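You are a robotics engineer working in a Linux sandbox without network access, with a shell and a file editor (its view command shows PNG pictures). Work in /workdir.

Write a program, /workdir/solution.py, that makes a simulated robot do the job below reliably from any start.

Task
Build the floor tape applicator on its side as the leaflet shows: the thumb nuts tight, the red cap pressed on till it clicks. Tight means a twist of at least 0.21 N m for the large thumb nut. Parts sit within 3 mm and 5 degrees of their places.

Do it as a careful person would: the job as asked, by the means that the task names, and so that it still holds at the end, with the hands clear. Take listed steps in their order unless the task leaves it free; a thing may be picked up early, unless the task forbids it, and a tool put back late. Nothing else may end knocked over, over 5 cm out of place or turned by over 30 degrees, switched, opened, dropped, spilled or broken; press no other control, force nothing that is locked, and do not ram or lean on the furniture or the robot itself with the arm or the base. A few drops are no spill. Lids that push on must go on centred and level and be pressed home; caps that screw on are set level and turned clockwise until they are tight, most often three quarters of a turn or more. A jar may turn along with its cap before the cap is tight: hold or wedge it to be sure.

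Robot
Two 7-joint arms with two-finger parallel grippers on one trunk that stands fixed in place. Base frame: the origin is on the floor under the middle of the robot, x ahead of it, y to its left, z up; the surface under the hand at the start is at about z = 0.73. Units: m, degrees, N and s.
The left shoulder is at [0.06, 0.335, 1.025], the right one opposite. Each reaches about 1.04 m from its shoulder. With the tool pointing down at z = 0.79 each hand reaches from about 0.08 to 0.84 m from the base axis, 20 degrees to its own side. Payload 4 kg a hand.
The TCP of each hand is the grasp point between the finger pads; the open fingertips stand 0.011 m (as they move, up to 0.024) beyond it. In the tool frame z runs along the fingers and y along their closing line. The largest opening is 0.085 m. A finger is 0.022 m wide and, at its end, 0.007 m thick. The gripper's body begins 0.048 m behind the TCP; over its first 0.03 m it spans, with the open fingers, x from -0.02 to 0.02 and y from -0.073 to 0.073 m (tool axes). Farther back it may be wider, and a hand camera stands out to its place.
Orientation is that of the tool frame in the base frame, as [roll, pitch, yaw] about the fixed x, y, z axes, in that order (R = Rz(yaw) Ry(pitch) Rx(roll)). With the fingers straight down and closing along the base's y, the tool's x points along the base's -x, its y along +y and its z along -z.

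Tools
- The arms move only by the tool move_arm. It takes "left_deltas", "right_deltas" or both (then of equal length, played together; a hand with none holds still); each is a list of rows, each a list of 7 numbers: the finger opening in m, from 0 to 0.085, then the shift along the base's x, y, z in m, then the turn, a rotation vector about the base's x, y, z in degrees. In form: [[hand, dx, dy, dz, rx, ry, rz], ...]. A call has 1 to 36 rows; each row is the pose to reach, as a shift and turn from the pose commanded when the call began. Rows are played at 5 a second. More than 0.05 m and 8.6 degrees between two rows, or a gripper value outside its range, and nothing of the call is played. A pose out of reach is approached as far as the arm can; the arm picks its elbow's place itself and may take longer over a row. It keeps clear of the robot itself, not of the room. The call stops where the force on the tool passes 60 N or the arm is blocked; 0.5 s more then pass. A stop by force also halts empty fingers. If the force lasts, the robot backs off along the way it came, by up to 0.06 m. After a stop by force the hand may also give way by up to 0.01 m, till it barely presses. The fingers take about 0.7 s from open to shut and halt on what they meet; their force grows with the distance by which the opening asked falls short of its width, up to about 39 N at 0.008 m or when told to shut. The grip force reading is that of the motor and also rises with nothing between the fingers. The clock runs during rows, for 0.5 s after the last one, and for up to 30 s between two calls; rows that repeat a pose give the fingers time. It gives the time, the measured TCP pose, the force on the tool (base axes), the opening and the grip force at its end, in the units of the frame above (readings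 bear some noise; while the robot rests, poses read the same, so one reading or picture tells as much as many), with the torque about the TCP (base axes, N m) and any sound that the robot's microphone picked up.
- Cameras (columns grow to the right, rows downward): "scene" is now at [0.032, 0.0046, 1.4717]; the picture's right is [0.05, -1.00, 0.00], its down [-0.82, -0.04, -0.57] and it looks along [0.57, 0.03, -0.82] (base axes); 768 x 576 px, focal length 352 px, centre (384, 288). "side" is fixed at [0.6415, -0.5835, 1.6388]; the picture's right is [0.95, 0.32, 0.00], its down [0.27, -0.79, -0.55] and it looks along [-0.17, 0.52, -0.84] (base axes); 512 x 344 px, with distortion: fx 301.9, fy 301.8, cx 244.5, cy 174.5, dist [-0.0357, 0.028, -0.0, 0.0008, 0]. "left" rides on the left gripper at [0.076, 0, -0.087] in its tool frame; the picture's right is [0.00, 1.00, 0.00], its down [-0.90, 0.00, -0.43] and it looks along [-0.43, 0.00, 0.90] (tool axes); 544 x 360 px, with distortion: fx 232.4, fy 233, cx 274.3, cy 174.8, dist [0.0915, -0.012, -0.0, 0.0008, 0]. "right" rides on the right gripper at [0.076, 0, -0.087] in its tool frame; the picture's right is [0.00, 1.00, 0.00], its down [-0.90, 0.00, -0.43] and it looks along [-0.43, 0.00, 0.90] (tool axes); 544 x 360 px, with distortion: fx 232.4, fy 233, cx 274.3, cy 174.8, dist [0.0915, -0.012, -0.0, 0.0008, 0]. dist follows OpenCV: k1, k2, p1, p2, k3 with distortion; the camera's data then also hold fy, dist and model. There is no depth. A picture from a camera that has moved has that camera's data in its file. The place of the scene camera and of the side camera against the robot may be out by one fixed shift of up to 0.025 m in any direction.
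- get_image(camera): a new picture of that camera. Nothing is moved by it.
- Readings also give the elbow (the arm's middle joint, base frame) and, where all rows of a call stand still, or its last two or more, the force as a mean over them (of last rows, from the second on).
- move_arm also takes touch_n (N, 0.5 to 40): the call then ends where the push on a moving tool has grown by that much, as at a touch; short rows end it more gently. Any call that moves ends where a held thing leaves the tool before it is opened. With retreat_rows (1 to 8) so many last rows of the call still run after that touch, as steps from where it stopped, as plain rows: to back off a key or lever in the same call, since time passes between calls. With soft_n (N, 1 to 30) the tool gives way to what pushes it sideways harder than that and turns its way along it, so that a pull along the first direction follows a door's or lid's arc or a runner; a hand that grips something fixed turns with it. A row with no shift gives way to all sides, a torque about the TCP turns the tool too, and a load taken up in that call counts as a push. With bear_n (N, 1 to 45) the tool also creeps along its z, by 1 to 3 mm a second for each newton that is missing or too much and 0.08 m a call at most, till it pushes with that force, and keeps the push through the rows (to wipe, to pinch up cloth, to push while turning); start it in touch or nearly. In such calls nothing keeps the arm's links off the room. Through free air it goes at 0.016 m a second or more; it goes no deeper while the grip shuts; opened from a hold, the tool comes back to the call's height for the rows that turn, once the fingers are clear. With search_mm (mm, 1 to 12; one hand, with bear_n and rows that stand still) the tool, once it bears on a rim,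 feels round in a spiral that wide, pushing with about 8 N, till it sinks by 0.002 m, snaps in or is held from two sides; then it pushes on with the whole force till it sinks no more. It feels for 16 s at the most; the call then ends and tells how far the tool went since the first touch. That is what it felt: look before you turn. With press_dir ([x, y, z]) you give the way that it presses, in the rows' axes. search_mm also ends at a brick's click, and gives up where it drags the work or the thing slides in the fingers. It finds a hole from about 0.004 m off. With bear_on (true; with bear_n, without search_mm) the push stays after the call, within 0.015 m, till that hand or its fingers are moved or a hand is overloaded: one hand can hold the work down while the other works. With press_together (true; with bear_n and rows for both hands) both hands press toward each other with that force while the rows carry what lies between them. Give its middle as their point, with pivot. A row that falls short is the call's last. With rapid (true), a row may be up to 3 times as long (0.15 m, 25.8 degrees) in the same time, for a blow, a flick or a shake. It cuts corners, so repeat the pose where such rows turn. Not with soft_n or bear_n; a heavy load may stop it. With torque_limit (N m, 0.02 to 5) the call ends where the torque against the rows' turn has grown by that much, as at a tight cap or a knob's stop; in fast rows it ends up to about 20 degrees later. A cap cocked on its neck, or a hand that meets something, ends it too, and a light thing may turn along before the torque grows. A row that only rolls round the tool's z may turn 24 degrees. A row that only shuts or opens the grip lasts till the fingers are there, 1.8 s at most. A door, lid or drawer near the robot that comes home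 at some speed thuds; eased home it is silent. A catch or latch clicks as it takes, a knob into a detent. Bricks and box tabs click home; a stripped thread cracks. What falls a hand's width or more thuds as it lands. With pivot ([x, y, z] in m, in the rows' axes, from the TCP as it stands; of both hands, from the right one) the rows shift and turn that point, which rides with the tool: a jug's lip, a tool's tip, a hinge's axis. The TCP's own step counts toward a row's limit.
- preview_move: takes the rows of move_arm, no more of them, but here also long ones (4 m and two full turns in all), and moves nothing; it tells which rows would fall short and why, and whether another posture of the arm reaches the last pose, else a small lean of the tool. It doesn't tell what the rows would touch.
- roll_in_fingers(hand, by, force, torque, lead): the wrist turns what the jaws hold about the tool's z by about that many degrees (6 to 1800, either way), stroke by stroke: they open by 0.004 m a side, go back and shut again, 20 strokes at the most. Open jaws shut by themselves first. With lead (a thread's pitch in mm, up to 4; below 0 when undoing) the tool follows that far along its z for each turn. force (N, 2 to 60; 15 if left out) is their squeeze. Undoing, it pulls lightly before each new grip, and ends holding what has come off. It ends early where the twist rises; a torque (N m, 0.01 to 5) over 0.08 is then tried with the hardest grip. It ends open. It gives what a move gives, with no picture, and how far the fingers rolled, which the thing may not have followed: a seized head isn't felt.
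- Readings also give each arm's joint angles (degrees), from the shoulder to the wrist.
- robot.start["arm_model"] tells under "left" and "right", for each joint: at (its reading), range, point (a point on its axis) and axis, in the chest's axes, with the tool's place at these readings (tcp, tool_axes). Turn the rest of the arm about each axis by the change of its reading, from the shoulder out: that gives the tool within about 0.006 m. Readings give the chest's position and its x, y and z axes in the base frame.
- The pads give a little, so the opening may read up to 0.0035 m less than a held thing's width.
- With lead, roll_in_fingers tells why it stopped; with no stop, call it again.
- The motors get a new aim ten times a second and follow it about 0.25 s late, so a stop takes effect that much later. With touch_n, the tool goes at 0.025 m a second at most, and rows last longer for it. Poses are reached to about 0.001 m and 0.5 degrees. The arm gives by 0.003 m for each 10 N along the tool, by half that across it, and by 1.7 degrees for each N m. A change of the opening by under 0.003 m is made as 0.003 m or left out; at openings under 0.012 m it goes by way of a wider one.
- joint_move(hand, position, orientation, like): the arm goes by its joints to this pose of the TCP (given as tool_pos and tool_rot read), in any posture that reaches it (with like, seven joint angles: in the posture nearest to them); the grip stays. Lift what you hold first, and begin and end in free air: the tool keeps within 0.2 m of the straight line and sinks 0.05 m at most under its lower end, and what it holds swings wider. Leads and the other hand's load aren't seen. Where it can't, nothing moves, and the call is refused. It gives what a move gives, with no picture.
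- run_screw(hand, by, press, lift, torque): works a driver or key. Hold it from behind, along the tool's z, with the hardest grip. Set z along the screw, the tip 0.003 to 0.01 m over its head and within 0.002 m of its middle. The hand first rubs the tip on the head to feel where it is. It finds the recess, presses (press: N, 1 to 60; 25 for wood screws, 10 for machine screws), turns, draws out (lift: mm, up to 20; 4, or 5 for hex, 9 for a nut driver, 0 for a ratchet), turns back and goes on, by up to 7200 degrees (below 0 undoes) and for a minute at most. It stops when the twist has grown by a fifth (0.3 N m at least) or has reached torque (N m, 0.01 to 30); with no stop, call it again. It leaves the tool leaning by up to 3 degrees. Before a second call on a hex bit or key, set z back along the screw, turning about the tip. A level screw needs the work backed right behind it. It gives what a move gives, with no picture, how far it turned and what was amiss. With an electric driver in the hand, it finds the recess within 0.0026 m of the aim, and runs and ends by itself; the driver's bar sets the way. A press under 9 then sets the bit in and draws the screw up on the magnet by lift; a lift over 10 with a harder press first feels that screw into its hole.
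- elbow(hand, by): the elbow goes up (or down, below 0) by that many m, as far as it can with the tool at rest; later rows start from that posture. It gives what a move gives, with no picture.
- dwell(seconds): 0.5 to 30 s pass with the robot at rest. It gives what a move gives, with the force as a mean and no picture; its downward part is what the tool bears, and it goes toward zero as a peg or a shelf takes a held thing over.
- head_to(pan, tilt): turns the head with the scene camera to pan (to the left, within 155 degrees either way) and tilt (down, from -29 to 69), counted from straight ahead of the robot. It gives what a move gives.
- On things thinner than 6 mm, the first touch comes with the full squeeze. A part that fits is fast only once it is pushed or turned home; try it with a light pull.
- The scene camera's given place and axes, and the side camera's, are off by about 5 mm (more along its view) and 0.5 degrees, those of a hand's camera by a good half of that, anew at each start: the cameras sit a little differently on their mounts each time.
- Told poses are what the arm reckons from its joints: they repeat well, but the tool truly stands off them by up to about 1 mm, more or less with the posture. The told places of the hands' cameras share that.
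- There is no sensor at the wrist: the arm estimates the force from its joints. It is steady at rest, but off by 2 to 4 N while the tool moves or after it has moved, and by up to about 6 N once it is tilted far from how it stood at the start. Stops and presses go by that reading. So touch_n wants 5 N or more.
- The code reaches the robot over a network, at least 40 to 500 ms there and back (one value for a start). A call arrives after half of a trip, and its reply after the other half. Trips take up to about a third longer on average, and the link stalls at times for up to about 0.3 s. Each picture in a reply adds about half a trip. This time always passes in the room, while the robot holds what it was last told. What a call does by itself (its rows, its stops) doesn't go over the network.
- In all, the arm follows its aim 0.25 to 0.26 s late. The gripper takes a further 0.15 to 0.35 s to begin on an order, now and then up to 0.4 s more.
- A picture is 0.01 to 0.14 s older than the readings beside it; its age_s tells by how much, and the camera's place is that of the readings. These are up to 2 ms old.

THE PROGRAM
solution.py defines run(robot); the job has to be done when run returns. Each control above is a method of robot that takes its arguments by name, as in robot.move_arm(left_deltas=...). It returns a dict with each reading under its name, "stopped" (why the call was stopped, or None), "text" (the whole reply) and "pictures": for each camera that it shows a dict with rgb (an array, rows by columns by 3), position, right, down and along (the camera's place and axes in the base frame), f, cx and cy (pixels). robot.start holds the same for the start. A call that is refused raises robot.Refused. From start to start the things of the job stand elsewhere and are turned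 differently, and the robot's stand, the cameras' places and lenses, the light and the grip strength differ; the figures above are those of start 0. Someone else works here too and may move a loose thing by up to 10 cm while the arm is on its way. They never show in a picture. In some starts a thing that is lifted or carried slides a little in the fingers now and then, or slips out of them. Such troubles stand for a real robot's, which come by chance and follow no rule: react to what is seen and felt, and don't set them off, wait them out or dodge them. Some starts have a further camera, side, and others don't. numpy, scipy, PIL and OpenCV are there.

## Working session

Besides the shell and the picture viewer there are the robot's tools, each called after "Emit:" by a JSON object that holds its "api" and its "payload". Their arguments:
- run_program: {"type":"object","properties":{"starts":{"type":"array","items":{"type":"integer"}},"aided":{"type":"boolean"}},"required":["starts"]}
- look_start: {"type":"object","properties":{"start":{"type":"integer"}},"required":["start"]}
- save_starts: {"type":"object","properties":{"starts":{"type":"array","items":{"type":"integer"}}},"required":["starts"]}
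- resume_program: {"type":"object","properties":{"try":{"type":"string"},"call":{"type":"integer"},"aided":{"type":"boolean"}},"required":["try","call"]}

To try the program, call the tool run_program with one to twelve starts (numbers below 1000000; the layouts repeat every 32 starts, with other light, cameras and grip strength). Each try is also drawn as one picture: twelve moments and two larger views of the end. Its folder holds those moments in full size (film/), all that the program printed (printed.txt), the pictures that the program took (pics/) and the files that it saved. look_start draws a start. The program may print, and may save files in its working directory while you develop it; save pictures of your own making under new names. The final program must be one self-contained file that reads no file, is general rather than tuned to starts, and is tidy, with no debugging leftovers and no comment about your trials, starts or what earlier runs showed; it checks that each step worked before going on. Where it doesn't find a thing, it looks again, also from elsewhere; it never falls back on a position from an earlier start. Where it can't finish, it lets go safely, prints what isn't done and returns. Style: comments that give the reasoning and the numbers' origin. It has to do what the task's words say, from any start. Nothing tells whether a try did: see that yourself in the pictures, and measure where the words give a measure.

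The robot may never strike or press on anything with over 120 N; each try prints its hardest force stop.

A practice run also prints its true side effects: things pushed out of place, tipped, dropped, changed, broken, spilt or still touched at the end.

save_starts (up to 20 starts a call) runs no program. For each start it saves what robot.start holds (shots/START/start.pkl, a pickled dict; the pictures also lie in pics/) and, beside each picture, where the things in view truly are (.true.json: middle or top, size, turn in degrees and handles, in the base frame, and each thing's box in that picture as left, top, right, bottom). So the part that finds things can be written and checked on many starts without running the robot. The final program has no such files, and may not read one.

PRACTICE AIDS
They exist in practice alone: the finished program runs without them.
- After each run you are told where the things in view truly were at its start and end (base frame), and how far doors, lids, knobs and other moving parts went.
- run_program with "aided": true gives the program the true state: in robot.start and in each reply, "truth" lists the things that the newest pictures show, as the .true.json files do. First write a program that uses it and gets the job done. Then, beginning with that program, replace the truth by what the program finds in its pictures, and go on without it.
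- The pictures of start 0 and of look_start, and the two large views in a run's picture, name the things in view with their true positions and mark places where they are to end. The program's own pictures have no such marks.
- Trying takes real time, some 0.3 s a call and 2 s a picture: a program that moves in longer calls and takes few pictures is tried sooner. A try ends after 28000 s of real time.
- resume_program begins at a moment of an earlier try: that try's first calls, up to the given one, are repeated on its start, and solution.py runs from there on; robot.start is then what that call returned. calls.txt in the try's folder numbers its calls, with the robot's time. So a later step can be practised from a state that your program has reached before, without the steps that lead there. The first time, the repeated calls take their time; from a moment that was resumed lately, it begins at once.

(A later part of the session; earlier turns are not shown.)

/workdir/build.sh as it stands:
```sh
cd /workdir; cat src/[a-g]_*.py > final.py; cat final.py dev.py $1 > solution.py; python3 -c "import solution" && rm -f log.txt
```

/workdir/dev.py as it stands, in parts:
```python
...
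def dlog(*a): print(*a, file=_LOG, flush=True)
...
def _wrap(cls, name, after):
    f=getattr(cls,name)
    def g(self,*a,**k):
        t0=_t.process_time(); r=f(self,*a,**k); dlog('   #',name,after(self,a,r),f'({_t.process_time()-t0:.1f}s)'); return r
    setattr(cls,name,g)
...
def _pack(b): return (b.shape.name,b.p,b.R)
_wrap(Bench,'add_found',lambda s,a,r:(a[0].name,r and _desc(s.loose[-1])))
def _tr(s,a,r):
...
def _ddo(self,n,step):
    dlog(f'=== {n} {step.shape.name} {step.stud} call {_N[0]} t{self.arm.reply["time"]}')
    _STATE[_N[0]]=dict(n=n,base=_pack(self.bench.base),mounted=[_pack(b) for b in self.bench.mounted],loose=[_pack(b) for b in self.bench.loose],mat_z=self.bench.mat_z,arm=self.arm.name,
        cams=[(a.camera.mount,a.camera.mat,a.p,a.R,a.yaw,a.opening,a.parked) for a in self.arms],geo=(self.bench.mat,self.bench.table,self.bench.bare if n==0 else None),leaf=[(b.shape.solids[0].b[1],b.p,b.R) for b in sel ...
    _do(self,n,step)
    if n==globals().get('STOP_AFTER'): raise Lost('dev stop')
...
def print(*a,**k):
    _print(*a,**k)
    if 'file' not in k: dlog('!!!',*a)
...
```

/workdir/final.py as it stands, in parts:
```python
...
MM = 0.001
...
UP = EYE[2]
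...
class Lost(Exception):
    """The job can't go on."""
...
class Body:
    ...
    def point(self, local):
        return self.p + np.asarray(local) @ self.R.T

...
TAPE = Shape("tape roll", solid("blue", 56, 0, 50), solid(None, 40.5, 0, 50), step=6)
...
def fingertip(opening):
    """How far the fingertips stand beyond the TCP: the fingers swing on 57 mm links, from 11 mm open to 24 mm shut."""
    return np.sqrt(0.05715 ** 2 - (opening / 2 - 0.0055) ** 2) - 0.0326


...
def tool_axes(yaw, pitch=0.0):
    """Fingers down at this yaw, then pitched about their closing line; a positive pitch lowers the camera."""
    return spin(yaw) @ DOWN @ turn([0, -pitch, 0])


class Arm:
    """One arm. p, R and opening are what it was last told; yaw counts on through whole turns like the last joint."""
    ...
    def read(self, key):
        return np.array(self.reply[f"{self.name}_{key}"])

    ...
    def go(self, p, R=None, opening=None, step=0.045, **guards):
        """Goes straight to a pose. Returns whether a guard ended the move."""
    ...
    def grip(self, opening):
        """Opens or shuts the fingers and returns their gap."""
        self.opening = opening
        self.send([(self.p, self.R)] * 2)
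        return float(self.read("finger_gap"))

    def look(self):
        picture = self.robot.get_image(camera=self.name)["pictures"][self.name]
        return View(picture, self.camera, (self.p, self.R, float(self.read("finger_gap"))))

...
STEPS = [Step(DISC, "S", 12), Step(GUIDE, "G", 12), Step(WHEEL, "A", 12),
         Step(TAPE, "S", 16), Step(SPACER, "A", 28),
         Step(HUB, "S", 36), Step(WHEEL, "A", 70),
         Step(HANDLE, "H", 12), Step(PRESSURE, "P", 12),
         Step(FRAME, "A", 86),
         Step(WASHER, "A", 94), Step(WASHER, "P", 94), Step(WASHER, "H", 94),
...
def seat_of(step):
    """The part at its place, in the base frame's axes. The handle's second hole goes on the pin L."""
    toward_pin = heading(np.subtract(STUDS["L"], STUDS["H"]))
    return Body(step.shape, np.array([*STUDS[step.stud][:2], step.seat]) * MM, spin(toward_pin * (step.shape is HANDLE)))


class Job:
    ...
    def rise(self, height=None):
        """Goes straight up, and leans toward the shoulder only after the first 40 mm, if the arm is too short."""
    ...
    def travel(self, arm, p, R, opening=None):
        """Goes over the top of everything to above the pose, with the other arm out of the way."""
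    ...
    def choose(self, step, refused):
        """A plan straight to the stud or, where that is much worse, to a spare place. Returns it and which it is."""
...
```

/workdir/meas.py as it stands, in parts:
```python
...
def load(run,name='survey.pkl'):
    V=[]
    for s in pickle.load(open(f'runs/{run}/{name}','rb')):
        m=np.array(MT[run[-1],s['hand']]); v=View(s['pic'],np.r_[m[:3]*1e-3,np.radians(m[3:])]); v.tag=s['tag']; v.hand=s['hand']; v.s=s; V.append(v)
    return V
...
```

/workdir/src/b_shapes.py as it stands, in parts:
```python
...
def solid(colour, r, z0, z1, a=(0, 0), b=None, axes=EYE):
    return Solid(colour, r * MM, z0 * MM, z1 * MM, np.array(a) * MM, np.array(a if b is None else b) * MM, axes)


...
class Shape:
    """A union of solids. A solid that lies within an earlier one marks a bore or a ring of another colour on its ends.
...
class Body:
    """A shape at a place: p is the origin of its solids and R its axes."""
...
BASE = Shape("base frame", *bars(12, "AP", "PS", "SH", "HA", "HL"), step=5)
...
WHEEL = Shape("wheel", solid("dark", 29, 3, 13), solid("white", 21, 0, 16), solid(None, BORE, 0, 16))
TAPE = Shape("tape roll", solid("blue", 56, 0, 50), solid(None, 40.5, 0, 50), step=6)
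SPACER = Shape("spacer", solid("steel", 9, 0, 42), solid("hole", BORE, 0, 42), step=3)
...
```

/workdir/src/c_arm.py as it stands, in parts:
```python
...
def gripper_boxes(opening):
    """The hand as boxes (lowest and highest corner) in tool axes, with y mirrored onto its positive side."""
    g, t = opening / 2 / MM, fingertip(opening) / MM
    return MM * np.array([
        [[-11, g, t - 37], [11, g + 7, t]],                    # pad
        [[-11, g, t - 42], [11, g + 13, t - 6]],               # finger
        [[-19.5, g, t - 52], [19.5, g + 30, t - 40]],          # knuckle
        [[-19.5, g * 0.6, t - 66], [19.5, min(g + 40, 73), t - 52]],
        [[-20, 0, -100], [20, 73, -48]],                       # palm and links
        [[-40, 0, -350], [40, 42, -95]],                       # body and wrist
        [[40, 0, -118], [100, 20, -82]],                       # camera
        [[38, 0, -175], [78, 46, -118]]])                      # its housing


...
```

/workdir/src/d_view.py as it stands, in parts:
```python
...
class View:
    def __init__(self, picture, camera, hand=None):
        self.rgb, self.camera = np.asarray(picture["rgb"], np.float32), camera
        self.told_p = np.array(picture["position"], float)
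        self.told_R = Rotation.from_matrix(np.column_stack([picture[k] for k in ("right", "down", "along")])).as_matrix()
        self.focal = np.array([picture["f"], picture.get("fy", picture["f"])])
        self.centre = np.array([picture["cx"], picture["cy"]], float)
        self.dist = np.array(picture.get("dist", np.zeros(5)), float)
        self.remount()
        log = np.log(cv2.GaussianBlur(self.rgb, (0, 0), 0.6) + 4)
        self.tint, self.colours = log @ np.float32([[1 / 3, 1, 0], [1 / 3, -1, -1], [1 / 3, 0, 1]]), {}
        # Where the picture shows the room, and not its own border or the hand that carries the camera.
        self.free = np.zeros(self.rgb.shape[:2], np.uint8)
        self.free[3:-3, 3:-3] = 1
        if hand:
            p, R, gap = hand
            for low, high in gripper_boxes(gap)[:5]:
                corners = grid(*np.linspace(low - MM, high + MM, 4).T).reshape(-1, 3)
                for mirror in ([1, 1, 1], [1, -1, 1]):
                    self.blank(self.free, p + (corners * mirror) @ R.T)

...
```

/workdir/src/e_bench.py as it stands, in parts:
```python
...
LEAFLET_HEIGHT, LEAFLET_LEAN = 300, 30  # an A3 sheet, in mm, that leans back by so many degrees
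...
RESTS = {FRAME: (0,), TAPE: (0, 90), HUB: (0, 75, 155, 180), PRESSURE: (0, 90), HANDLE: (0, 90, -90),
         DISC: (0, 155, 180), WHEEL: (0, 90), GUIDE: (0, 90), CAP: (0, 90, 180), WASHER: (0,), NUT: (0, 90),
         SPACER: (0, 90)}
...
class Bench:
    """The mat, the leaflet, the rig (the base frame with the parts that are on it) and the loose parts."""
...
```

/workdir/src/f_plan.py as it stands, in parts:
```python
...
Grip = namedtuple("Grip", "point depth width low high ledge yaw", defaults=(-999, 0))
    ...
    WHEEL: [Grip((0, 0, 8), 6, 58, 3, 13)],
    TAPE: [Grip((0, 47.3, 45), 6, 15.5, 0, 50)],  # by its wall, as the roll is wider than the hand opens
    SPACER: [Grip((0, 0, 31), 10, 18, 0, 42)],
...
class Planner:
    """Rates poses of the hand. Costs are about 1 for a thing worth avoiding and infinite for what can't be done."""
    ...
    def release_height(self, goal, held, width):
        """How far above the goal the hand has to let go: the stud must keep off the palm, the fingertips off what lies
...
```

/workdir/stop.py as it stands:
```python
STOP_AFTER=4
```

```bash
cd /workdir; cut -c1-210 runs/014_start0/log.txt | sed -n 28,150p
```

```text
[28] t51.4 l move [300.1 379.8 999.9] [-180    0  -90] F [-0.2  0.6  0.3] Tz 0.0 g 85.2 0.1 J [ -5 103] Ey 0.32   
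[29] t55.0 r move [496.9  56.6 960.5] [-180    0   90] F [-2.2 -0.1 -0.4] Tz 0.13 g 85.2 0.0 J [-17  41] Ey -0.18   
[30] look right
[31] t58.1 r move [497.6  26.4 919.7] [-180   22   90] F [0.8 0.9 0.4] Tz -0.02 g 85.2 0.2 J [-10  38] Ey -0.1   
[32] look right
[33] t61.2 r move [497.4  27.1 921. ] [-180  -20   90] F [-2.7  0.  -1.4] Tz 0.04 g 85.2 0.0 J [-28  56] Ey -0.28   
[34] look right
[35] t64.4 r move [497.6  27.  920.8] [-172   -7   45] F [-2.2  1.3 -1.5] Tz -0.06 g 85.2 0.0 J [-11  10] Ey -0.21   
[36] t66.9 r move [497.7  26.3 920.5] [-180    0    0] F [-2.1  0.1 -1.4] Tz 0.14 g 85.2 0.1 J [  5 -36] Ey -0.15   
[37] look right
[38] t71.1 r move [497.   26.9 920. ] [-180    0  -90] F [-0.2 -0.4  0.3] Tz 0.18 g 85.2 0.0 J [  28 -116] Ey -0.11   
[39] look right
   # calibrate (array([438.2,  99.9, 740.4]), array([ 0.6, -0.9,  0.9,  0. ,  0.1,  0.1])) (0.7s)
[40] t74.2 r move [ 586.8 -153.7  950.6] [-180    0  -90] F [-2.6 -2.1  1.2] Tz 0.08 g 85.2 0.0 J [ 29 -95] Ey -0.19   
[41] look right
[42] t77.0 r move [ 586.8 -313.4  950.1] [-180    0  -90] F [-2.4  1.5 -0.6] Tz 0.09 g 85.2 0.0 J [ 29 -78] Ey -0.26   
[43] look right
[44] t81.2 r move [ 536.8 -313.2  950. ] [-180    0    0] F [-0.3  0.9 -1.6] Tz 0.05 g 85.2 0.1 J [7 2] Ey -0.31   
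[45] look right
[46] t85.3 r move [ 477.2 -313.7  950.2] [-180    0   90] F [-0.6  0.9 -2. ] Tz 0.25 g 85.2 0.0 J [-13  83] Ey -0.35   
[47] look right
[48] t88.1 r move [ 477.5 -153.4  950.1] [-180    0   90] F [-0.7 -0.3 -1.1] Tz 0.16 g 85.2 0.1 J [-15  60] Ey -0.3   
[49] look right
   # add_found ('side frame', 'side frame [446.  344.9 752.6] ax[0.0, 0.0, 1.0]') (2.3s)
   # add_found ('tape roll', 'tape roll [ 425.  -363.2  765.6] ax[0.0, 0.0, 1.0]') (1.6s)
   # add_found ('spool hub', 'spool hub [ 625.3 -384.3  765.1] ax[0.0, 0.0, 1.0]') (3.6s)
   # add_found ('pressure roller', 'pressure roller [ 441.9 -180.   777.6] ax[0.0, 0.0, 1.0]') (1.7s)
   # add_found ('handle', 'handle [573.  362.9 777.6] ax[0.0, 0.0, 1.0]') (5.2s)
   # add_found ('spool disc', 'spool disc [ 578.5 -230.3  750.6] ax[0.0, 0.0, 1.0]') (2.5s)
   # add_found ('wheel', 'wheel [721.8 431.5 740.9] ax[0.19, -0.01, 0.98]') (1.1s)
   # add_found ('wheel', 'wheel [681.8 313.3 748.6] ax[0.0, 0.0, 1.0]') (1.1s)
   # add_found ('guide roller', 'guide roller [ 381.9 -235.1  777.6] ax[0.0, 0.0, 1.0]') (1.3s)
   # add_found ('red cap', 'red cap [ 710.4 -372.6  736.9] ax[-0.06, -0.01, 1.0]') (2.2s)
   # add_found ('washer', 'washer [ 668.4 -105.3  749.6] ax[0.0, 0.0, 1.0]') (0.9s)
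   # add_found ('washer', 'washer [668.8 -50.2 749.6] ax[0.0, 0.0, 1.0]') (0.6s)
   # add_found ('washer', 'washer [668.5   4.6 749.6] ax[0.0, 0.0, 1.0]') (0.5s)
   # add_found ('thumb nut', 'thumb nut [ 668.4 -301.3  747.6] ax[0.0, 0.0, 1.0]') (1.8s)
   # add_found ('thumb nut', 'thumb nut [605.1  38.7 747.6] ax[0.0, 0.0, 1.0]') (1.6s)
   # add_found ('thumb nut', 'thumb nut [ 656.3 -215.3  747.6] ax[0.0, 0.0, 1.0]') (1.5s)
   # add_found ('spacer', 'spacer [685.5 246.2 761.6] ax[0.0, 0.0, 1.0]') (1.3s)
=== 0 spool disc S call 49 t88.1
   # choose spool disc [ 578.5 -230.3  750.6] ax[0.0, 0.0, 1.0] right pitch 0 cost 0.43 direct True err [ 0.5 -0.3  0.6] T0 y-90.0 (0.2s)
[50] t121.0 r move [ 578.7 -229.5  899.1] [-180    0   90] F [-1.8  1.5 -1.3] Tz 0.08 g 51.1 0.0 J [-13  72] Ey -0.32   
[51] look right
   # choose spool disc [ 578.6 -230.9  748. ] ax[-0.03, 0.0, 1.0] right pitch 0 cost 0.50 direct True err [ 0.6 -0.9 -2. ] T0 y-90.0 (0.2s)
[52] t124.3 r move [ 578.3 -230.5  794.1] [179   0  90] F [-2.   1.8  0.1] Tz -0.11 g 33.1 0.1 J [-12  69] Ey -0.31   
[53] look right
[54] t126.2 r move [ 577.7 -229.2  789.4] [-180    0   90] F [-0.8  1.1 -0.5] Tz 0.08 g 33.1 0.0 J [-12  69] Ey -0.31   
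[55] t128.1 r move [ 578.3 -229.5  770. ] [-180    0   90] F [ 0.4 -0.5 -1. ] Tz 0.08 g 33.1 0.1 J [-11  69] Ey -0.31 {'touch_n': 8}  
[56] t129.8 r move [ 578.3 -229.4  770.2] [-180    0   90] F [ 0.6 -0.4 -0.6] Tz 0.08 g 22.1 38.4 J [-11  69] Ey -0.31   
[57] t131.5 r move [ 577.6 -229.3  782.9] [-180    0   90] F [-0.6  1.1  0. ] Tz 0.13 g 22.1 38.5 J [-12  69] Ey -0.31   
   # take held [ 0.   0.  30.3] ax[-0.0, -0.0, -1.0] (0.1s)
[58] t133.8 r move [ 577.6 -229.5  906. ] [-180    0   90] F [-2.1  0.4 -2.9] Tz 0.03 g 22.1 38.6 J [-13  72] Ey -0.32   
[59] t136.5 r move [532.2   5.3 905. ] [-180    0  120] F [-0.7 -0.6 -0.4] Tz 0.22 g 22.1 38.7 J [-20  75] Ey -0.21   
[60] look right
   # measure_held q1.65 [-1.1 -0.3 30.2] ax[-0.0, 0.001, -1.0] err [-0.6 -0.8 -0.2] T0 y-60.0 (0.1s)
   # track [438.1 100.2 740.5] -90.07 q1.00  (0.0s)
[61] t139.3 r move [533.6   6.2 883. ] [-180    0  120] F [-1.1  0.3 -1.7] Tz 0.03 g 22.1 38.6 J [-20  74] Ey -0.21   
[62] look right
   # measure_held q1.52 [-1.4  0.3 30. ] ax[-0.002, 0.001, -1.0] err [-0.3 -1.  -0.3] T0 y-60.0 (0.1s)
   # track [438.3 100.1 740.5] -90.08 q1.00  (0.0s)
[63] t141.4 r move [533.1   5.6 880.3] [-180    0  120] F [-0.6  1.2  0.4] Tz 0.04 g 22.1 38.6 J [-20  74] Ey -0.2   
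[64] t144.5 r move [533.    6.  870.2] [-180    0  120] F [-1.2 -2.4  0.2] Tz 0.21 g 22.1 38.8 J [-20  74] Ey -0.2 {'touch_n': 6}  
[65] t148.3 r move [532.5   6.2 804.2] [-180    0  120] F [0.1 2.5 1. ] Tz -0.01 g 22.1 39.0 J [-19  72] Ey -0.19 {'touch_n': 10}  
[66] t150.2 r move [532.8   5.9 800.3] [-180    0  120] F [-1.3  0.5 -0.7] Tz 0.17 g 22.1 37.9 J [-18  72] Ey -0.19 {'touch_n': 6}  
[67] t151.9 r move [532.8   6.  800.4] [-180    0  120] F [-1.4  0.5 -0.2] Tz 0.16 g 28.8 0.0 J [-18  72] Ey -0.19   
[68] t154.0 r move [532.4   5.6 900.9] [180   0 120] F [-0.2  1.2 -1.2] Tz 0.07 g 28.8 0.0 J [-21  74] Ey -0.21   
[69] look right
   # track [438.1 100.2 740.6] -90.03 q1.00  (0.0s)
   # look_at_seat (array([-0. ,  0.2, -1. ]), 'err [ 0.2 -0.9 -0.4] T0 y-60.0') (0.1s)
=== 1 guide roller G call 69 t154.0
   # choose guide roller [ 381.9 -235.1  777.6] ax[0.0, 0.0, 1.0] right pitch 0 cost 0.23 direct True err [ 0.9 -0.1  0.6] T0 y75.0 (0.1s)
[70] t157.5 r move [ 382.2 -235.3  900.5] [180   0 120] F [-0.4  1.9  0. ] Tz 0.0 g 51.6 0.0 J [-23  93] Ey -0.34   
[71] look right
   # choose guide roller [ 381.3 -234.8  777.6] ax[0.0, 0.0, 1.0] right pitch 0 cost 0.24 direct True err [0.3 0.2 0.6] T0 y75.0 (0.1s)
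[72] t160.1 r move [ 381.8 -234.6  851. ] [-180    0  120] F [-0.3 -0.7 -1.1] Tz 0.23 g 33.6 0.0 J [-21  89] Ey -0.33   
[73] look right
[74] t162.0 r move [ 381.1 -234.8  843.5] [-180    0  120] F [-0.5 -1.3  0.9] Tz 0.19 g 33.6 0.1 J [-20  88] Ey -0.33   
[75] t164.5 r move [ 380.8 -235.2  814.1] [-180    0  120] F [ 0.3  0.7 -0.4] Tz 0.14 g 33.6 0.1 J [-18  85] Ey -0.32 {'touch_n': 8}  
[76] t166.4 r move [ 381.  -235.2  814.4] [-180    0  120] F [ 0.3  0.7 -0.1] Tz 0.14 g 22.1 39.1 J [-18  85] Ey -0.32   
[77] t168.1 r move [ 381.4 -235.   826.6] [180   0 120] F [-0.9  0.7 -0.5] Tz 0.02 g 22.1 38.7 J [-19  86] Ey -0.33   
   # take held [ 0.   0.  73.3] ax[0.0, 0.0, -1.0] (0.1s)
[78] t170.5 r move [ 381.4 -234.5  949.8] [-180    0  120] F [ 1.1  0.4 -0.4] Tz 0.21 g 22.1 39.0 J [-26  96] Ey -0.34   
[79] t173.8 r move [436.2  -4.9 949.6] [-180    0   45] F [-0.8  0.3  0.6] Tz 0.09 g 22.1 38.5 J [-11  -1] Ey -0.21   
[80] look right
   # measure_held q1.32 [ 0.7  0.8 73.4] ax[0.013, -0.007, -1.0] err [-0.1  0.5  0.5] T0 y0.0 (0.1s)
   # track [438.6  99.7 740.5] -90.09 q0.86  (0.0s)
[81] t176.9 r move [435.4  -6.5 917.3] [-179    0   45] F [-1.1  0.1 -0.4] Tz 0.05 g 22.1 38.5 J [-11  -1] Ey -0.21   
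[82] look right
   # measure_held q1.47 [ 0.9  0.6 73.4] ax[0.012, -0.005, -1.0] err [ 0.2 -0.1  0.5] T1 y-1.0 (0.1s)
   # track [438.5  99.9 740.5] -90.02 q0.80  (0.0s)
[83] t179.0 r move [435.6  -6.  914.7] [-179    0   45] F [0.  0.7 0.4] Tz 0.14 g 22.1 39.2 J [-11  -1] Ey -0.21   
[84] t182.1 r move [435.6  -6.2 904.3] [-179    0   45] F [-1.5 -0.8  0.1] Tz 0.08 g 22.1 38.8 J [-11  -1] Ey -0.21 {'touch_n': 6}  
[85] t186.0 r move [435.4  -5.9 830.4] [-179    0   45] F [-0.2  1.   0.1] Tz 0.24 g 22.1 39.1 J [-10  -2] Ey -0.19 {'touch_n': 10}  
[86] t188.2 r move [435.6  -5.8 826.5] [-179   -1   45] F [-2.7 -0.1  1. ] Tz 0.04 g 22.1 38.8 J [-10  -2] Ey -0.19 {'touch_n': 6}  
[87] t190.1 r move [435.7  -5.8 826.4] [-179    0   45] F [-2.  -0.8 -2.5] Tz 0.03 g 30.7 0.0 J [-10  -2] Ey -0.18   
[88] t192.0 r move [435.5  -6.2 898.9] [-180   -1   45] F [-1.6  1.  -0.9] Tz 0.16 g 30.7 0.1 J [-11  -1] Ey -0.21   
[89] look right
   # track [438.1  99.7 740.5] -90.00 q0.83  (0.1s)
   # look_at_seat (array([-0.3, -0.2, -1.7]), 'err [-0.4 -1.1 -1.2] T0 y-1.0') (0.1s)
=== 2 wheel A call 89 t192.0
   # choose wheel [681.8 313.3 748.6] ax[0.0, 0.0, 1.0] left pitch 0 cost 0.83 direct True err [-0.2 -0.7  0.6] T0 y-172.0 (0.7s)
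[90] t196.9 r move [ 299.5 -380.7  998.2] [180   0  90] F [0.1 0.3 0.1] Tz 0.14 g 85.2 0.2 J [  0 103] Ey -0.33   
[91] t200.0 l move [681.9 313.3 899.2] [180   0 -90] F [-0.9  1.6  0.2] Tz -0.03 g 85.2 0.1 J [-7 86] Ey 0.34   
[92] look left
   # choose wheel [681.8 313.9 748.6] ax[0.0, 0.0, 1.0] left pitch 0 cost 0.63 direct True err [-0.2 -0.1  0.6] T0 y-172.0 (0.9s)
[93] t203.8 l move [681.9 313.8 787.4] [180   0 -90] F [ 0.5  0.4 -0.9] Tz 0.07 g 70.3 0.0 J [-7 85] Ey 0.35   
[94] look left
[95] t205.7 l move [681.5 313.6 779.5] [180   0 -90] F [0.6 1.6 1.2] Tz 0.08 g 70.3 0.0 J [-7 85] Ey 0.35   
[96] t207.6 l move [682.  313.7 761.6] [180   0 -90] F [0.2 1.7 1. ] Tz 0.15 g 70.3 0.0 J [-7 84] Ey 0.35 {'touch_n': 8}  
[97] t209.8 l move [681.8 313.7 761.7] [180   0 -90] F [0.2 1.9 0.8] Tz 0.16 g 57.6 38.2 J [-7 84] Ey 0.35   
[98] t211.6 l move [681.4 313.7 773.3] [180   0 -90] F [-0.9 -0.4 -0.2] Tz 0.0 g 57.6 38.7 J [-7 84] Ey 0.35   
   # take held [ 0.   0.  21.5] ax[0.0, 0.0, -1.0] (0.2s)
[99] t214.0 l move [681.5 313.8 899.5] [180   0 -90] F [0.5 0.2 0. ] Tz 0.16 g 57.6 38.9 J [-7 86] Ey 0.34   
[100] t217.1 l move [438.1  99.  899.6] [180   0 -75] F [1.2 0.4 1.1] Tz 0.04 g 57.6 38.9 J [-7 41] Ey 0.25   
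[101] look left
   # measure_held q1.38 [-0.2  0.2 21.9] ax[-0.007, 0.002, -1.0] err [-0.2 -0.2  0. ] T0 y-158.0 (0.1s)
   # track [438.1  99.9 740.5] -90.07 q0.76  (0.0s)
[102] t219.6 l move [438.3  99.5 879.7] [180   0 -75] F [-0.5  1.3  0.2] Tz 0.02 g 57.6 39.1 J [-4 41] Ey 0.24   
[103] look left
   # measure_held q1.47 [-1.  -0.1 22.1] ax[0.001, 0.005, -1.0] err [ 0.1  0.7 -0.7] T0 y-158.0 (0.1s)
   # track [438.  100.2 740.5] -90.07 q0.81  (0.0s)
[104] t221.7 l move [438.6  99.1 877.3] [180   0 -75] F [-0.4  1.1  0.8] Tz 0.04 g 57.6 39.4 J [-5 42] Ey 0.24   
```

```bash
cd /workdir && cut -c1-210 runs/014_start0/log.txt | sed -n 151,195p
```

```text
[105] t224.8 l move [437.6  99.4 867.4] [180   0 -75] F [0.9 0.8 0.4] Tz 0.03 g 57.6 38.6 J [-5 42] Ey 0.24 {'touch_n': 6}  
[106] t228.1 l move [438.2  99.1 809.6] [180   0 -75] F [-0.6 -0.6  1.2] Tz -0.02 g 57.6 38.5 J [-4 41] Ey 0.22 {'touch_n': 10}  
[107] t230.1 l move [438.3  98.9 805.8] [180   0 -75] F [-0.1  0.6  0.8] Tz -0.08 g 57.1 38.4 J [-4 41] Ey 0.22 {'touch_n': 6}  
[108] t231.6 l move [438.1  98.8 806.1] [180   0 -75] F [-0.9  0.3  0.6] Tz -0.04 g 66.5 0.0 J [-5 41] Ey 0.22   
[109] t233.7 l move [438.4  98.9 900.2] [180   0 -75] F [-0.5 -0.1  0.9] Tz -0.01 g 66.5 0.0 J [-6 42] Ey 0.25   
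[110] look left
   # track [438.2 100.1 740.5] -90.08 q0.80  (0.1s)
   # look_at_seat (array([ 0.3, -0.3, -1.1]), 'err [-0.1  0.7 -0.6] T0 y-155.0') (0.1s)
=== 3 tape roll S call 110 t233.7
   # choose tape roll [ 424.4 -363.9  765.6] ax[0.0, 0.0, 1.0] right pitch 0 cost 0.38 direct True err [-0.6 -0.9  0.6] T0 y-4.0 (0.1s)
[111] t237.5 l move [ 299.2  380.1 1000. ] [-180    0  -90] F [ 0.2  0.7 -1.7] Tz 0.01 g 85.2 0.1 J [  6 102] Ey 0.33   
[112] t239.8 r move [ 472.3 -363.3  899.9] [-180    0   90] F [-0.7  1.2 -0.2] Tz 0.14 g 46.1 0.1 J [-1 94] Ey -0.35   
[113] look right
   # choose tape roll [ 425.2 -363.1  765.6] ax[0.0, 0.0, 1.0] right pitch 0 cost 0.18 direct True err [ 0.2 -0.1  0.6] T0 y-4.0 (0.1s)
[114] t242.5 r move [ 473.1 -362.6  826.9] [-180    0   90] F [1.6 1.3 1.1] Tz 0.15 g 28.1 0.0 J [-1 94] Ey -0.36   
[115] look right
[116] t244.5 r move [ 473.1 -362.6  819.1] [-180    0   90] F [ 0.3 -1.6 -0.8] Tz 0.14 g 28.1 0.0 J [-1 94] Ey -0.36   
[117] t246.2 r move [ 472.8 -362.3  804.1] [-180    0   90] F [-1.  -0.1  0.3] Tz 0.1 g 28.1 0.0 J [-1 94] Ey -0.36 {'touch_n': 8}  
[118] t248.0 r move [ 472.9 -362.3  804.5] [-180    0   90] F [-0.4  1.5 -0.5] Tz -0.11 g 19.7 38.9 J [-1 94] Ey -0.36   
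[119] t249.7 r move [ 473.3 -362.4  804.5] [-180    0   90] F [ 0.6 -0.4 -3.7] Tz -0.02 g 27.1 0.1 J [-1 94] Ey -0.36   
!!! tape roll on S: the fingers shut to 20 mm on the tape roll
[120] t251.8 r move [ 473.  -362.8  899.5] [-180    0   90] F [ 0.4 -0.6 -1.2] Tz -0.1 g 27.1 0.0 J [-2 94] Ey -0.35   
   # choose tape roll [ 425.2 -363.1  765.6] ax[0.0, 0.0, 1.0] right pitch 0 cost 0.21 direct True err [ 0.2 -0.1  0.6] T0 y-4.0 (0.1s)
[121] t254.1 r move [ 465.8 -386.9  899.9] [-180    0   60] F [-0.5 -0.1  0.7] Tz 0.11 g 45.1 0.1 J [ 7 72] Ey -0.34   
[122] look right
   # choose tape roll [ 427.  -364.   765.6] ax[0.0, 0.0, 1.0] right pitch 0 cost 0.21 direct True err [0.  0.  0.6] T0 y-3.0 (0.1s)
[123] t256.8 r move [ 467.7 -388.   827. ] [-180    0   60] F [-1.2  0.6 -0.7] Tz 0.18 g 27.1 0.1 J [ 6 73] Ey -0.35   
[124] look right
[125] t258.7 r move [ 467.1 -388.1  818.6] [-180    0   60] F [-1.2 -1.1  0.7] Tz 0.05 g 27.1 0.1 J [ 6 73] Ey -0.35   
[126] t260.4 r move [ 468.  -388.4  804.1] [-180    0   60] F [-0.5  0.6  0.4] Tz 0.25 g 27.1 0.0 J [ 5 74] Ey -0.35 {'touch_n': 8}  
[127] t262.1 r move [ 467.9 -387.9  804.1] [-180    0   60] F [ 0.6 -0.3 -1. ] Tz 0.12 g 19.7 39.1 J [ 5 73] Ey -0.35   
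[128] t263.9 r move [ 467.6 -387.7  804.2] [-180    0   60] F [ 0.7  0.3 -0.6] Tz 0.01 g 27.1 0.0 J [ 6 73] Ey -0.35   
!!! tape roll on S: the fingers shut to 20 mm on the tape roll
[129] t266.0 r move [ 467.6 -387.4  899.7] [-180    0   60] F [ 0.5  0.6 -0.9] Tz -0.02 g 27.1 0.0 J [ 6 71] Ey -0.35   
   # choose tape roll [ 427.  -364.   765.6] ax[0.0, 0.0, 1.0] right pitch 0 cost 0.24 direct True err [0.  0.  0.6] T0 y-3.0 (0.1s)
[130] t268.2 r move [ 450.5 -404.5  899.9] [-180    0   30] F [-0.8  0.7 -1.9] Tz 0.14 g 45.1 0.1 J [13 48] Ey -0.34   
[131] look right
   # choose tape roll [ 429.1 -364.1  765.6] ax[0.0, 0.0, 1.0] right pitch 0 cost 0.24 direct True err [ 0.1 -0.1  0.6] T0 y-3.0 (0.1s)
[132] t270.9 r move [ 452.9 -404.9  826.5] [-180    0   30] F [-0.2  1.4 -0.1] Tz -0.03 g 27.1 0.0 J [13 52] Ey -0.34   
[133] look right
[134] t272.7 r move [ 452.4 -405.2  819. ] [180   0  30] F [ 1.  -0.2 -0.4] Tz 0.1 g 27.1 0.1 J [13 52] Ey -0.34   
[135] t274.4 r move [ 452.5 -405.1  803.5] [-180    0   30] F [-1.2  0.3  0.4] Tz 0.16 g 27.1 0.0 J [12 53] Ey -0.35 {'touch_n': 8}  
[136] t276.2 r move [ 452.5 -404.8  803.7] [-180    0   30] F [-0.7  2.5 -0.7] Tz 0.12 g 19.9 39.0 J [12 53] Ey -0.35   
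[137] t277.7 r move [ 452.5 -405.   803.7] [-180    0   30] F [-0.3  0.6 -0.9] Tz 0.1 g 27.6 0.1 J [12 53] Ey -0.35   
!!! tape roll on S: the fingers shut to 20 mm on the tape roll
```

View /workdir/runs/014_start0/film.png

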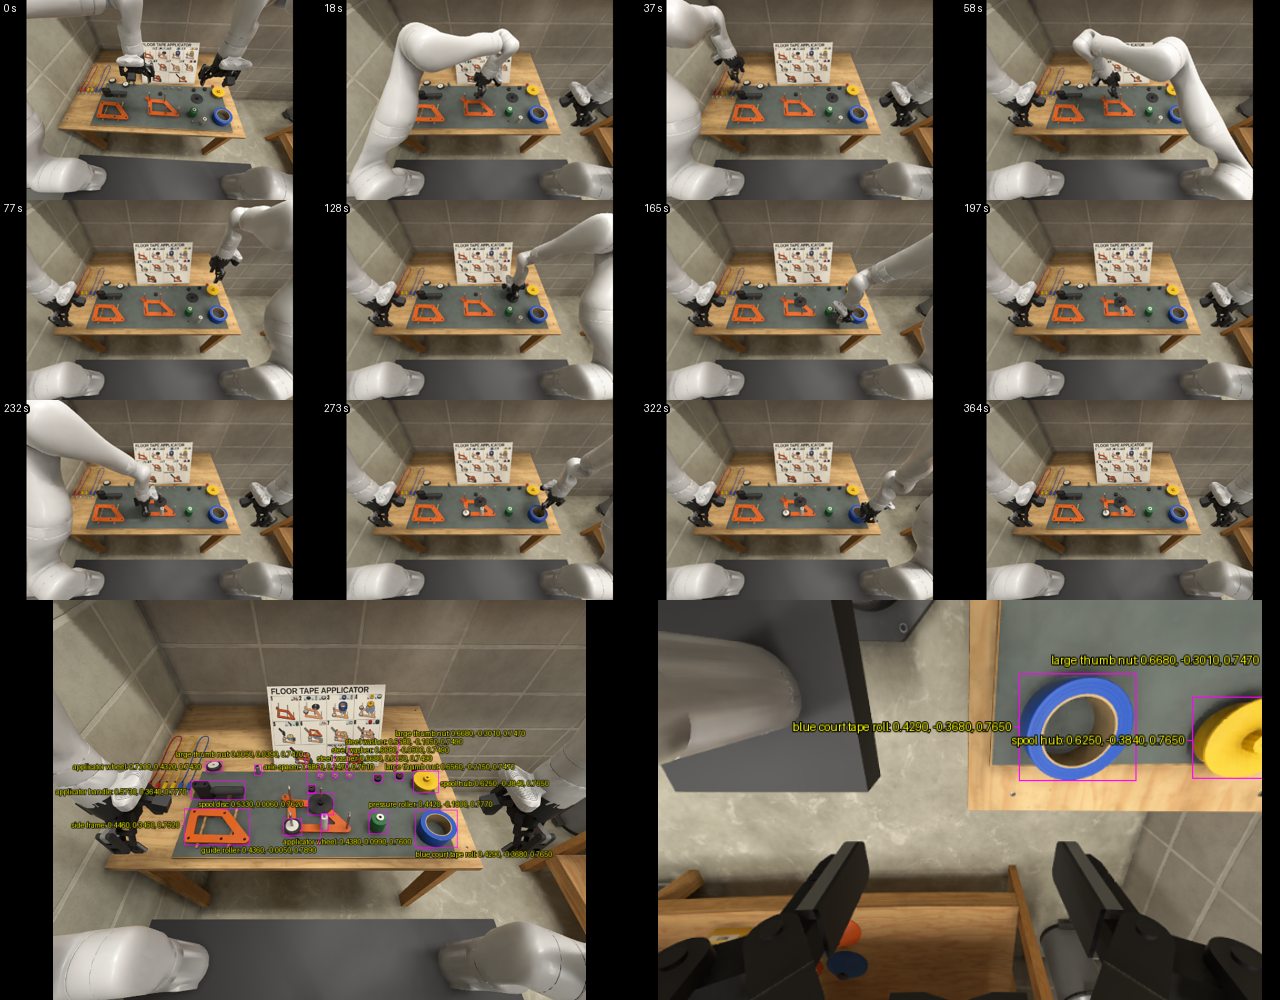

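```bash
cd /workdir && sed -n 108,112p runs/014_start0/calls.txt | cut -c1-150; python3 - <<'E'
import re
p='src/b_shapes.py'; s=open(p).read()
s=s.replace('''TAPE = Shape("tape roll", solid("blue", 56, 0, 50), solid(None, 40.5, 0, 50), step=6)''','''TAPE = Shape("tape roll", solid("blue", 56, 0, 50), solid(None, 40.5, 0, 50), step=6)  # its card core's bore is 76 mm''')
open(p,'w').write(s)
p='src/f_plan.py'; s=open(p).read()
s=s.replace("Grip((0, 47.3, 45), 6, 15.5, 0, 50)","Grip((0, 46, 45), 6, 19.7, 0, 50)")
open(p,'w').write(s)
E
cat > mkres.py <<'E'
# usage: mkres.py RUN STEP [STOP_AFTER]  -> res.py ; prints the call to resume from
import sys,pickle,base64,zlib
run,n=sys.argv[1],int(sys.argv[2])
S=pickle.load(open(f'runs/{run}/state.pkl','rb'))
call,st=[(c,s) for c,s in S.items() if s['n']==n][0]
bare=[s['geo'][2] for s in S.values() if s['geo'][2] is not None][0]
st['geo']=(*st['geo'][:2],bare); call-=1
b=base64.b64encode(zlib.compress(pickle.dumps(st))).decode()
open('res.py','w').write(f'''
import base64,zlib
_ST=pickle.loads(zlib.decompress(base64.b64decode("{b}"))); _N[0]={call}
{"STOP_AFTER="+sys.argv[3] if len(sys.argv)>3 else ""}
_SH={{s.name:s for s in (BASE,*RESTS)}}
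def _un(t): return Body(_SH[t[0]],t[1],t[2])
def _restore(self):
    st=_ST; b=self.bench=Bench(_un(st['base'])); self.planner=Planner(b); b.mat_z=st['mat_z']
    b.mounted=[_un(t) for t in st['mounted']]; b.loose=[_un(t) for t in st['loose']]; b.mat,b.table,b.bare=st['geo']
    b.leaflet=[Body(Shape("leaflet", solid(None, 1, 0, LEAFLET_HEIGHT, (0, -h*1e3), (0, h*1e3)), step=10),p,R) for h,p,R in st['leaf']]
    for a,c in zip(self.arms,st['cams']): a.camera.mount,a.camera.mat,a.p,a.R,a.yaw,a.opening,a.parked=c
    self.arm=self.arms[st['arm']!='left']
Arm.unfold=lambda s:None; Job.find_rig=_restore; Job.survey=lambda s:None
_d2=Job.do
Job.do=lambda s,n,step:_d2(s,n,step) if n>=_ST['n'] else None
''')
print('resume from call',call)
E
python3 - <<'E'
p='/workdir/dev.py'; s=open(p).read()
s=s.replace("self.bench.bare if n==0 else None","self.bench.bare if not _STATE else None")
open(p,'w').write(s)
E
python3 mkres.py 014_start0 3 13 && ./build.sh res.py
```

```text
108 231.6 s move_arm
109 233.7 s move_arm
110 234.1 s get_image
111 237.5 s move_arm
112 239.8 s move_arm
resume from call 109
```

Emit:
{"api": "resume_program", "payload": {"try": "014_start0", "call": 109, "aided": true}}

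```text
start 0: the program ran to its end; ended at 713 s after 239 calls; force stops 0; side effects: none; picture: runs/015_start0/film.png
truly, at the start (base frame, m): applicator wheel middle [0.72, 0.432, 0.743], turned -86.0 degrees; applicator wheel middle [0.682, 0.314, 0.748], turned -172.0 degrees; axle spacer middle [0.686, 0.247, 0.761], turned -58.0 degrees; pressure roller middle [0.442, -0.18, 0.777], turned 92.0 degrees; guide roller middle [0.381, -0.235, 0.777], turned 75.0 degrees; spool disc middle [0.578, -0.23, 0.75], turned -90.0 degrees; blue court tape roll middle [0.425, -0.363, 0.765], turned -4.0 degrees; spool hub middle [0.625, -0.384, 0.765], turned 79.0 degrees; applicator handle middle [0.573, 0.364, 0.777], turned -90.0 degrees; side frame middle [0.446, 0.345, 0.752], turned -90.0 degrees; steel washer middle [0.668, 0.005, 0.749], turned -90.0 degrees; steel washer middle [0.668, -0.05, 0.749], turned -90.0 degrees; steel washer middle [0.668, -0.105, 0.749], turned -90.0 degrees; large thumb nut middle [0.605, 0.039, 0.747], turned 105.0 degrees; large thumb nut middle [0.656, -0.215, 0.747], turned 109.0 degrees; large thumb nut middle [0.668, -0.301, 0.747], turned -90.0 degrees
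truly, at the end (base frame, m): applicator wheel middle [0.72, 0.432, 0.743], turned -86.0 degrees; applicator wheel middle [0.438, 0.099, 0.76], turned -155.0 degrees; axle spacer middle [0.686, 0.247, 0.761], turned -58.0 degrees; pressure roller middle [0.442, -0.18, 0.777], turned 92.0 degrees; guide roller middle [0.436, -0.005, 0.789], turned -1.0 degrees; spool disc middle [0.533, 0.006, 0.762], turned -60.0 degrees; blue court tape roll middle [0.425, -0.363, 0.765], turned -4.0 degrees; spool hub middle [0.625, -0.384, 0.765], turned 79.0 degrees; applicator handle middle [0.573, 0.364, 0.777], turned -90.0 degrees; side frame middle [0.446, 0.345, 0.752], turned -90.0 degrees; steel washer middle [0.668, 0.005, 0.749], turned -90.0 degrees; steel washer middle [0.668, -0.05, 0.749], turned -90.0 degrees; steel washer middle [0.668, -0.105, 0.749], turned -90.0 degrees; large thumb nut middle [0.605, 0.039, 0.747], turned 105.0 degrees; large thumb nut middle [0.656, -0.215, 0.747], turned 109.0 degrees; large thumb nut middle [0.668, -0.301, 0.747], turned -90.0 degrees
tape roll on S: there is no room to grip the tape roll
tape roll on S: there is no room to grip the tape roll
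tape roll on S: there is no room to grip the tape roll
tape roll on S: there is no room to grip the tape roll
tape roll on S: there is no room to grip the tape roll
tape roll on S: there is no room to grip the tape roll
tape roll on S: there is no room to grip the tape roll
tape roll on S: there is no room to grip the tape roll
Stopped: the tape roll couldn't be put on S. Not done: tape roll on S, spacer on A, spool hub on S, wheel on A, handle on H, pressure roller on P, side frame on A, washer on A, washer on P, washer on H, red cap on S, thumb nut on A, thumb nut on P, thumb nut on H
```

```bash
cd /workdir && cat > exp5.py <<'E'
def _exp(self,n,step):
    if n<3: return
    arm=self.arms[1]; b=[x for x in self.bench.loose if x.shape is TAPE][0]
    def tr(tag):
        arm.look(); T=[t for t in _SHOTS[-1]['truth'] if 'tape' in t['name']]; dlog('   >>',tag,T and (T[0]['centre'],T[0]['tilt'],T[0]['size']))
    R=tool_axes(90)
    for depth,off in ((0.018,(0.002,0.002)),(0.008,(-0.002,0.001))):
        p=b.point([0,0,0.05-depth])+fingertip(0.055)*UP+[*off,0]
        self.travel(arm,p,R,0.035); tr('above')
        arm.go(p+0.03*UP); arm.go(p,step=0.004,touch_n=8); tr('in')
        arm.grip(0.085); tr('spread')
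        try:
            arm.go(p+0.02*UP,step=0.004); tr('lift')
            arm.go(p+0.10*UP,step=0.03); tr('lift2')
            arm.go(p+0.10*UP+[0.05,0.2,0]); tr('away')
            arm.go(p+0.10*UP); tr('back')
            arm.go(p+0.004*UP,step=0.02); arm.go(p-0.003*UP,step=0.001,touch_n=6); tr('down')
        except Trouble as t: dlog('trouble',t)
        arm.grip(0.035); self.rise(); tr('end')
    raise Lost('exp')
Job.do=_exp
E
cat res.py exp5.py > x.py; ./build.sh x.py
```

```text
(no output)
```

Emit:
{"api": "resume_program", "payload": {"try": "014_start0", "call": 109, "aided": true}}

```text
start 0: the program ran to its end; ended at 279 s after 25 calls; force stops 0; side effects: none; picture: runs/016_start0/film.png
truly, at the start (base frame, m): applicator wheel middle [0.72, 0.432, 0.743], turned -86.0 degrees; applicator wheel middle [0.682, 0.314, 0.748], turned -172.0 degrees; axle spacer middle [0.686, 0.247, 0.761], turned -58.0 degrees; pressure roller middle [0.442, -0.18, 0.777], turned 92.0 degrees; guide roller middle [0.381, -0.235, 0.777], turned 75.0 degrees; spool disc middle [0.578, -0.23, 0.75], turned -90.0 degrees; blue court tape roll middle [0.425, -0.363, 0.765], turned -4.0 degrees; spool hub middle [0.625, -0.384, 0.765], turned 79.0 degrees; applicator handle middle [0.573, 0.364, 0.777], turned -90.0 degrees; side frame middle [0.446, 0.345, 0.752], turned -90.0 degrees; steel washer middle [0.668, 0.005, 0.749], turned -90.0 degrees; steel washer middle [0.668, -0.05, 0.749], turned -90.0 degrees; steel washer middle [0.668, -0.105, 0.749], turned -90.0 degrees; large thumb nut middle [0.605, 0.039, 0.747], turned 105.0 degrees; large thumb nut middle [0.656, -0.215, 0.747], turned 109.0 degrees; large thumb nut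 middle [0.668, -0.301, 0.747], turned -90.0 degrees
truly, at the end (base frame, m): applicator wheel middle [0.72, 0.432, 0.743], turned -86.0 degrees; applicator wheel middle [0.438, 0.099, 0.76], turned -155.0 degrees; axle spacer middle [0.686, 0.247, 0.761], turned -58.0 degrees; pressure roller middle [0.442, -0.18, 0.777], turned 92.0 degrees; guide roller middle [0.436, -0.005, 0.789], turned -1.0 degrees; spool disc middle [0.533, 0.006, 0.762], turned -60.0 degrees; blue court tape roll middle [0.423, -0.361, 0.765], turned -5.0 degrees; spool hub middle [0.625, -0.384, 0.765], turned 79.0 degrees; applicator handle middle [0.573, 0.364, 0.777], turned -90.0 degrees; side frame middle [0.446, 0.345, 0.752], turned -90.0 degrees; steel washer middle [0.668, 0.005, 0.749], turned -90.0 degrees; steel washer middle [0.668, -0.05, 0.749], turned -90.0 degrees; steel washer middle [0.668, -0.105, 0.749], turned -90.0 degrees; large thumb nut middle [0.605, 0.039, 0.747], turned 105.0 degrees; large thumb nut middle [0.656, -0.215, 0.747], turned 109.0 degrees; large thumb nut middle [0.668, -0.301, 0.747], turned -90.0 degrees
Stopped: the right arm fell short by 15 mm and 3 degrees. Not done: tape roll on S, spacer on A, spool hub on S, wheel on A, handle on H, pressure roller on P, side frame on A, washer on A, washer on P, washer on H, red cap on S, thumb nut on A, thumb nut on P, thumb nut on H
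While withdrawing: the right arm fell short by 15 mm and 2 degrees
```

```bash
cd /workdir && grep -v "look" runs/016_start0/log.txt | cut -c1-170
```

```text
[110] t236.6 l move [300.  380.4 999.6] [-180    0  -90] F [-0.5  0.9  1.2] Tz -0.01 g 85.2 0.1 J [  6 102] Ey 0.33   
[111] t239.9 r move [ 363.8 -371.5  949.1] [-180    0    0] F [0.4 0.9 1.2] Tz 0.03 g 35.3 0.1 J [-1  8] Ey -0.34   
[112] t243.3 r move [ 426.6 -361.6  899.8] [-180    0  -90] F [-2.2  0.5  0.6] Tz 0.12 g 35.3 0.0 J [ 13 -78] Ey -0.32   
   >> above ([0.425, -0.363, 0.765], 0, [0.112, 0.112, 0.05])
[114] t245.6 r move [ 426.3 -361.6  822.6] [180   0 -90] F [-0.7  0.9  0.5] Tz 0.15 g 35.3 0.0 J [ 11 -74] Ey -0.33   
[115] t248.2 r move [ 427.3 -361.1  792.9] [-180    0  -90] F [-1.   0.7 -2.1] Tz 0.15 g 34.8 0.0 J [ 10 -73] Ey -0.33 {'touch_n': 8}  
   >> in ([0.425, -0.363, 0.765], 0, [0.112, 0.112, 0.05])
[117] t250.7 r move [ 427.8 -361.1  794.8] [-180    0  -90] F [-2.1  0.5  2.9] Tz 0.07 g 87.1 0.0 J [ 10 -73] Ey -0.33   
   >> spread ([0.426, -0.36, 0.765], 0, [0.112, 0.112, 0.05])
[119] t253.3 r move [ 425.4 -362.7  811.4] [-180    0  -90] F [-0.4  1.1 -1.6] Tz -0.14 g 85.2 0.0 J [ 11 -74] Ey -0.33   
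   >> lift ([0.424, -0.361, 0.765], 0, [0.112, 0.112, 0.05])
[121] t255.9 r move [ 426.3 -361.8  892.3] [-180    0  -90] F [-1.3  0.5 -1.4] Tz 0.08 g 85.2 0.1 J [ 14 -77] Ey -0.32   
   >> lift2 ([0.424, -0.361, 0.765], 0, [0.112, 0.112, 0.05])
[123] t258.8 r move [ 476.7 -161.3  892.3] [180   0 -90] F [-1.7 -0.9 -2. ] Tz 0.03 g 85.2 0.0 J [  12 -105] Ey -0.23   
   >> away ([0.424, -0.361, 0.765], 0, [0.112, 0.112, 0.05])
[125] t261.8 r move [ 426.3 -361.8  892.6] [-180    0  -90] F [ 1.   2.3 -0.2] Tz 0.17 g 85.2 0.0 J [ 15 -77] Ey -0.32   
   >> back ([0.424, -0.361, 0.765], 0, [0.112, 0.112, 0.05])
[127] t264.8 r move [ 427.1 -361.2  801.1] [-180    0  -90] F [-3.   0.5 13.5] Tz 0.3 g 85.7 0.9 J [ 12 -72] Ey -0.32   
[128] t266.6 r move [ 427.  -361.2  801.2] [-180    0  -90] F [-1.1  0.2  1.6] Tz 0.19 g 85.2 0.2 J [ 12 -72] Ey -0.32 {'touch_n': 6} stopped in row 5 (right hand): the f
   >> down ([0.424, -0.361, 0.765], 0, [0.112, 0.112, 0.05])
[130] t269.2 r move [ 437.  -361.5  812. ] [-177    0  -90] F [ 7.3 -1.1 19.3] Tz 0.25 g 37.2 6.5 J [ 12 -72] Ey -0.32   
!!! Stopped: the right arm fell short by 15 mm and 3 degrees. Not done: tape roll on S, spacer on A, spool hub on S, wheel on A, handle on H, pressure roller on P, side f
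[131] t271.1 r move [ 426.8 -360.9  889.3] [-180    0  -90] F [-1.3 -0.5 -1.7] Tz -0.04 g 35.3 0.1 J [ 16 -76] Ey -0.32   
!!! While withdrawing: the right arm fell short by 15 mm and 2 degrees
[132] t272.2 r move [ 427.3 -360.7  899.5] [-180    0  -90] F [-0.2 -2.1 -0.8] Tz -0.04 g 35.5 0.1 J [ 16 -77] Ey -0.32   
[133] t275.5 r move [ 363.4 -370.1  949.9] [180   0   0] F [-0.1  0.2 -1.2] Tz 0.21 g 85.2 0.0 J [2 8] Ey -0.34   
[134] t278.9 r move [ 300.1 -380.4  999.4] [180   0  90] F [-0.4  0.9  0. ] Tz 0.0 g 85.2 0.1 J [  3 102] Ey -0.33   
```

```bash
cd /workdir && python3 - <<'E'
p='src/c_arm.py'; s=open(p).read()
s=s.replace('''        [[-19.5, g, t - 52], [19.5, g + 30, t - 40]],          # knuckle
        [[-19.5, g * 0.6, t - 66], [19.5, min(g + 40, 73), t - 52]],
''','''        [[-19.5, g, t - 45], [19.5, g + 23, t - 40]],          # knuckle
        [[-19.5, g, t - 56], [19.5, g + 31, t - 45]],
        [[-19.5, g * 0.6, t - 66], [19.5, min(g + 40, 73), t - 56]],
''')
open(p,'w').write(s)
p='src/d_view.py'; s=open(p).read()
s=s.replace("gripper_boxes(gap)[:5]","gripper_boxes(gap)[:6]")
open(p,'w').write(s)
p='src/f_plan.py'; s=open(p).read()
s=s.replace("Grip((0, 46, 45), 6, 19.7, 0, 50)","Grip((0, 46, 45), 4.5, 19.7, 0, 50)")
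open(p,'w').write(s)
E
cat > t25.py <<'E'
from lib import *
import sys
exec(open('dev.py').read().split('_wrap(Bench')[0]); exec(open('res.py').read().split('Arm.unfold')[0])
class R: start=pickle.load(open('shots/0/start.pkl','rb')); Refused=Exception
j=Job(R); _restore(j)
for n in range(_ST['n'],len(STEPS)):
    st=STEPS[n]
    try: pl,d=j.choose(st,[])
    except Exception as e: print(st.shape.name,repr(e)); break
    print(st.shape.name,pl.arm.name,pl.pitch,round(pl.cost,2),d,'drop',round(j.planner.release_height(pl.goal,pl.held,pl.grip.width*MM)*1e3,1))
    j.bench.loose.remove(pl.part); j.bench.mounted.append(seat_of(st))
E
OMP_NUM_THREADS=1 python3 t25.py; ./build.sh res.py
```

```text
tape roll right 0 0.63 True drop 5.6
spacer left 0 0.22 True drop 0.0
spool hub right 0 0.48 True drop 0.0
wheel left -12 0.61 True drop 0.0
handle left 0 0.4 True drop 0.0
pressure roller right 0 0.37 True drop 0.0
side frame left 0 0.23 True drop 0.0
washer right 0 0.6 True drop 4.5
washer right 0 0.52 True drop 4.5
washer left 12 0.87 True drop 6.4
red cap right 0 0.75 True drop 0.0
thumb nut right 0 0.53 True drop 0.0
thumb nut right 0 0.42 True drop 0.0
thumb nut left 12 0.8 True drop 0.0
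```

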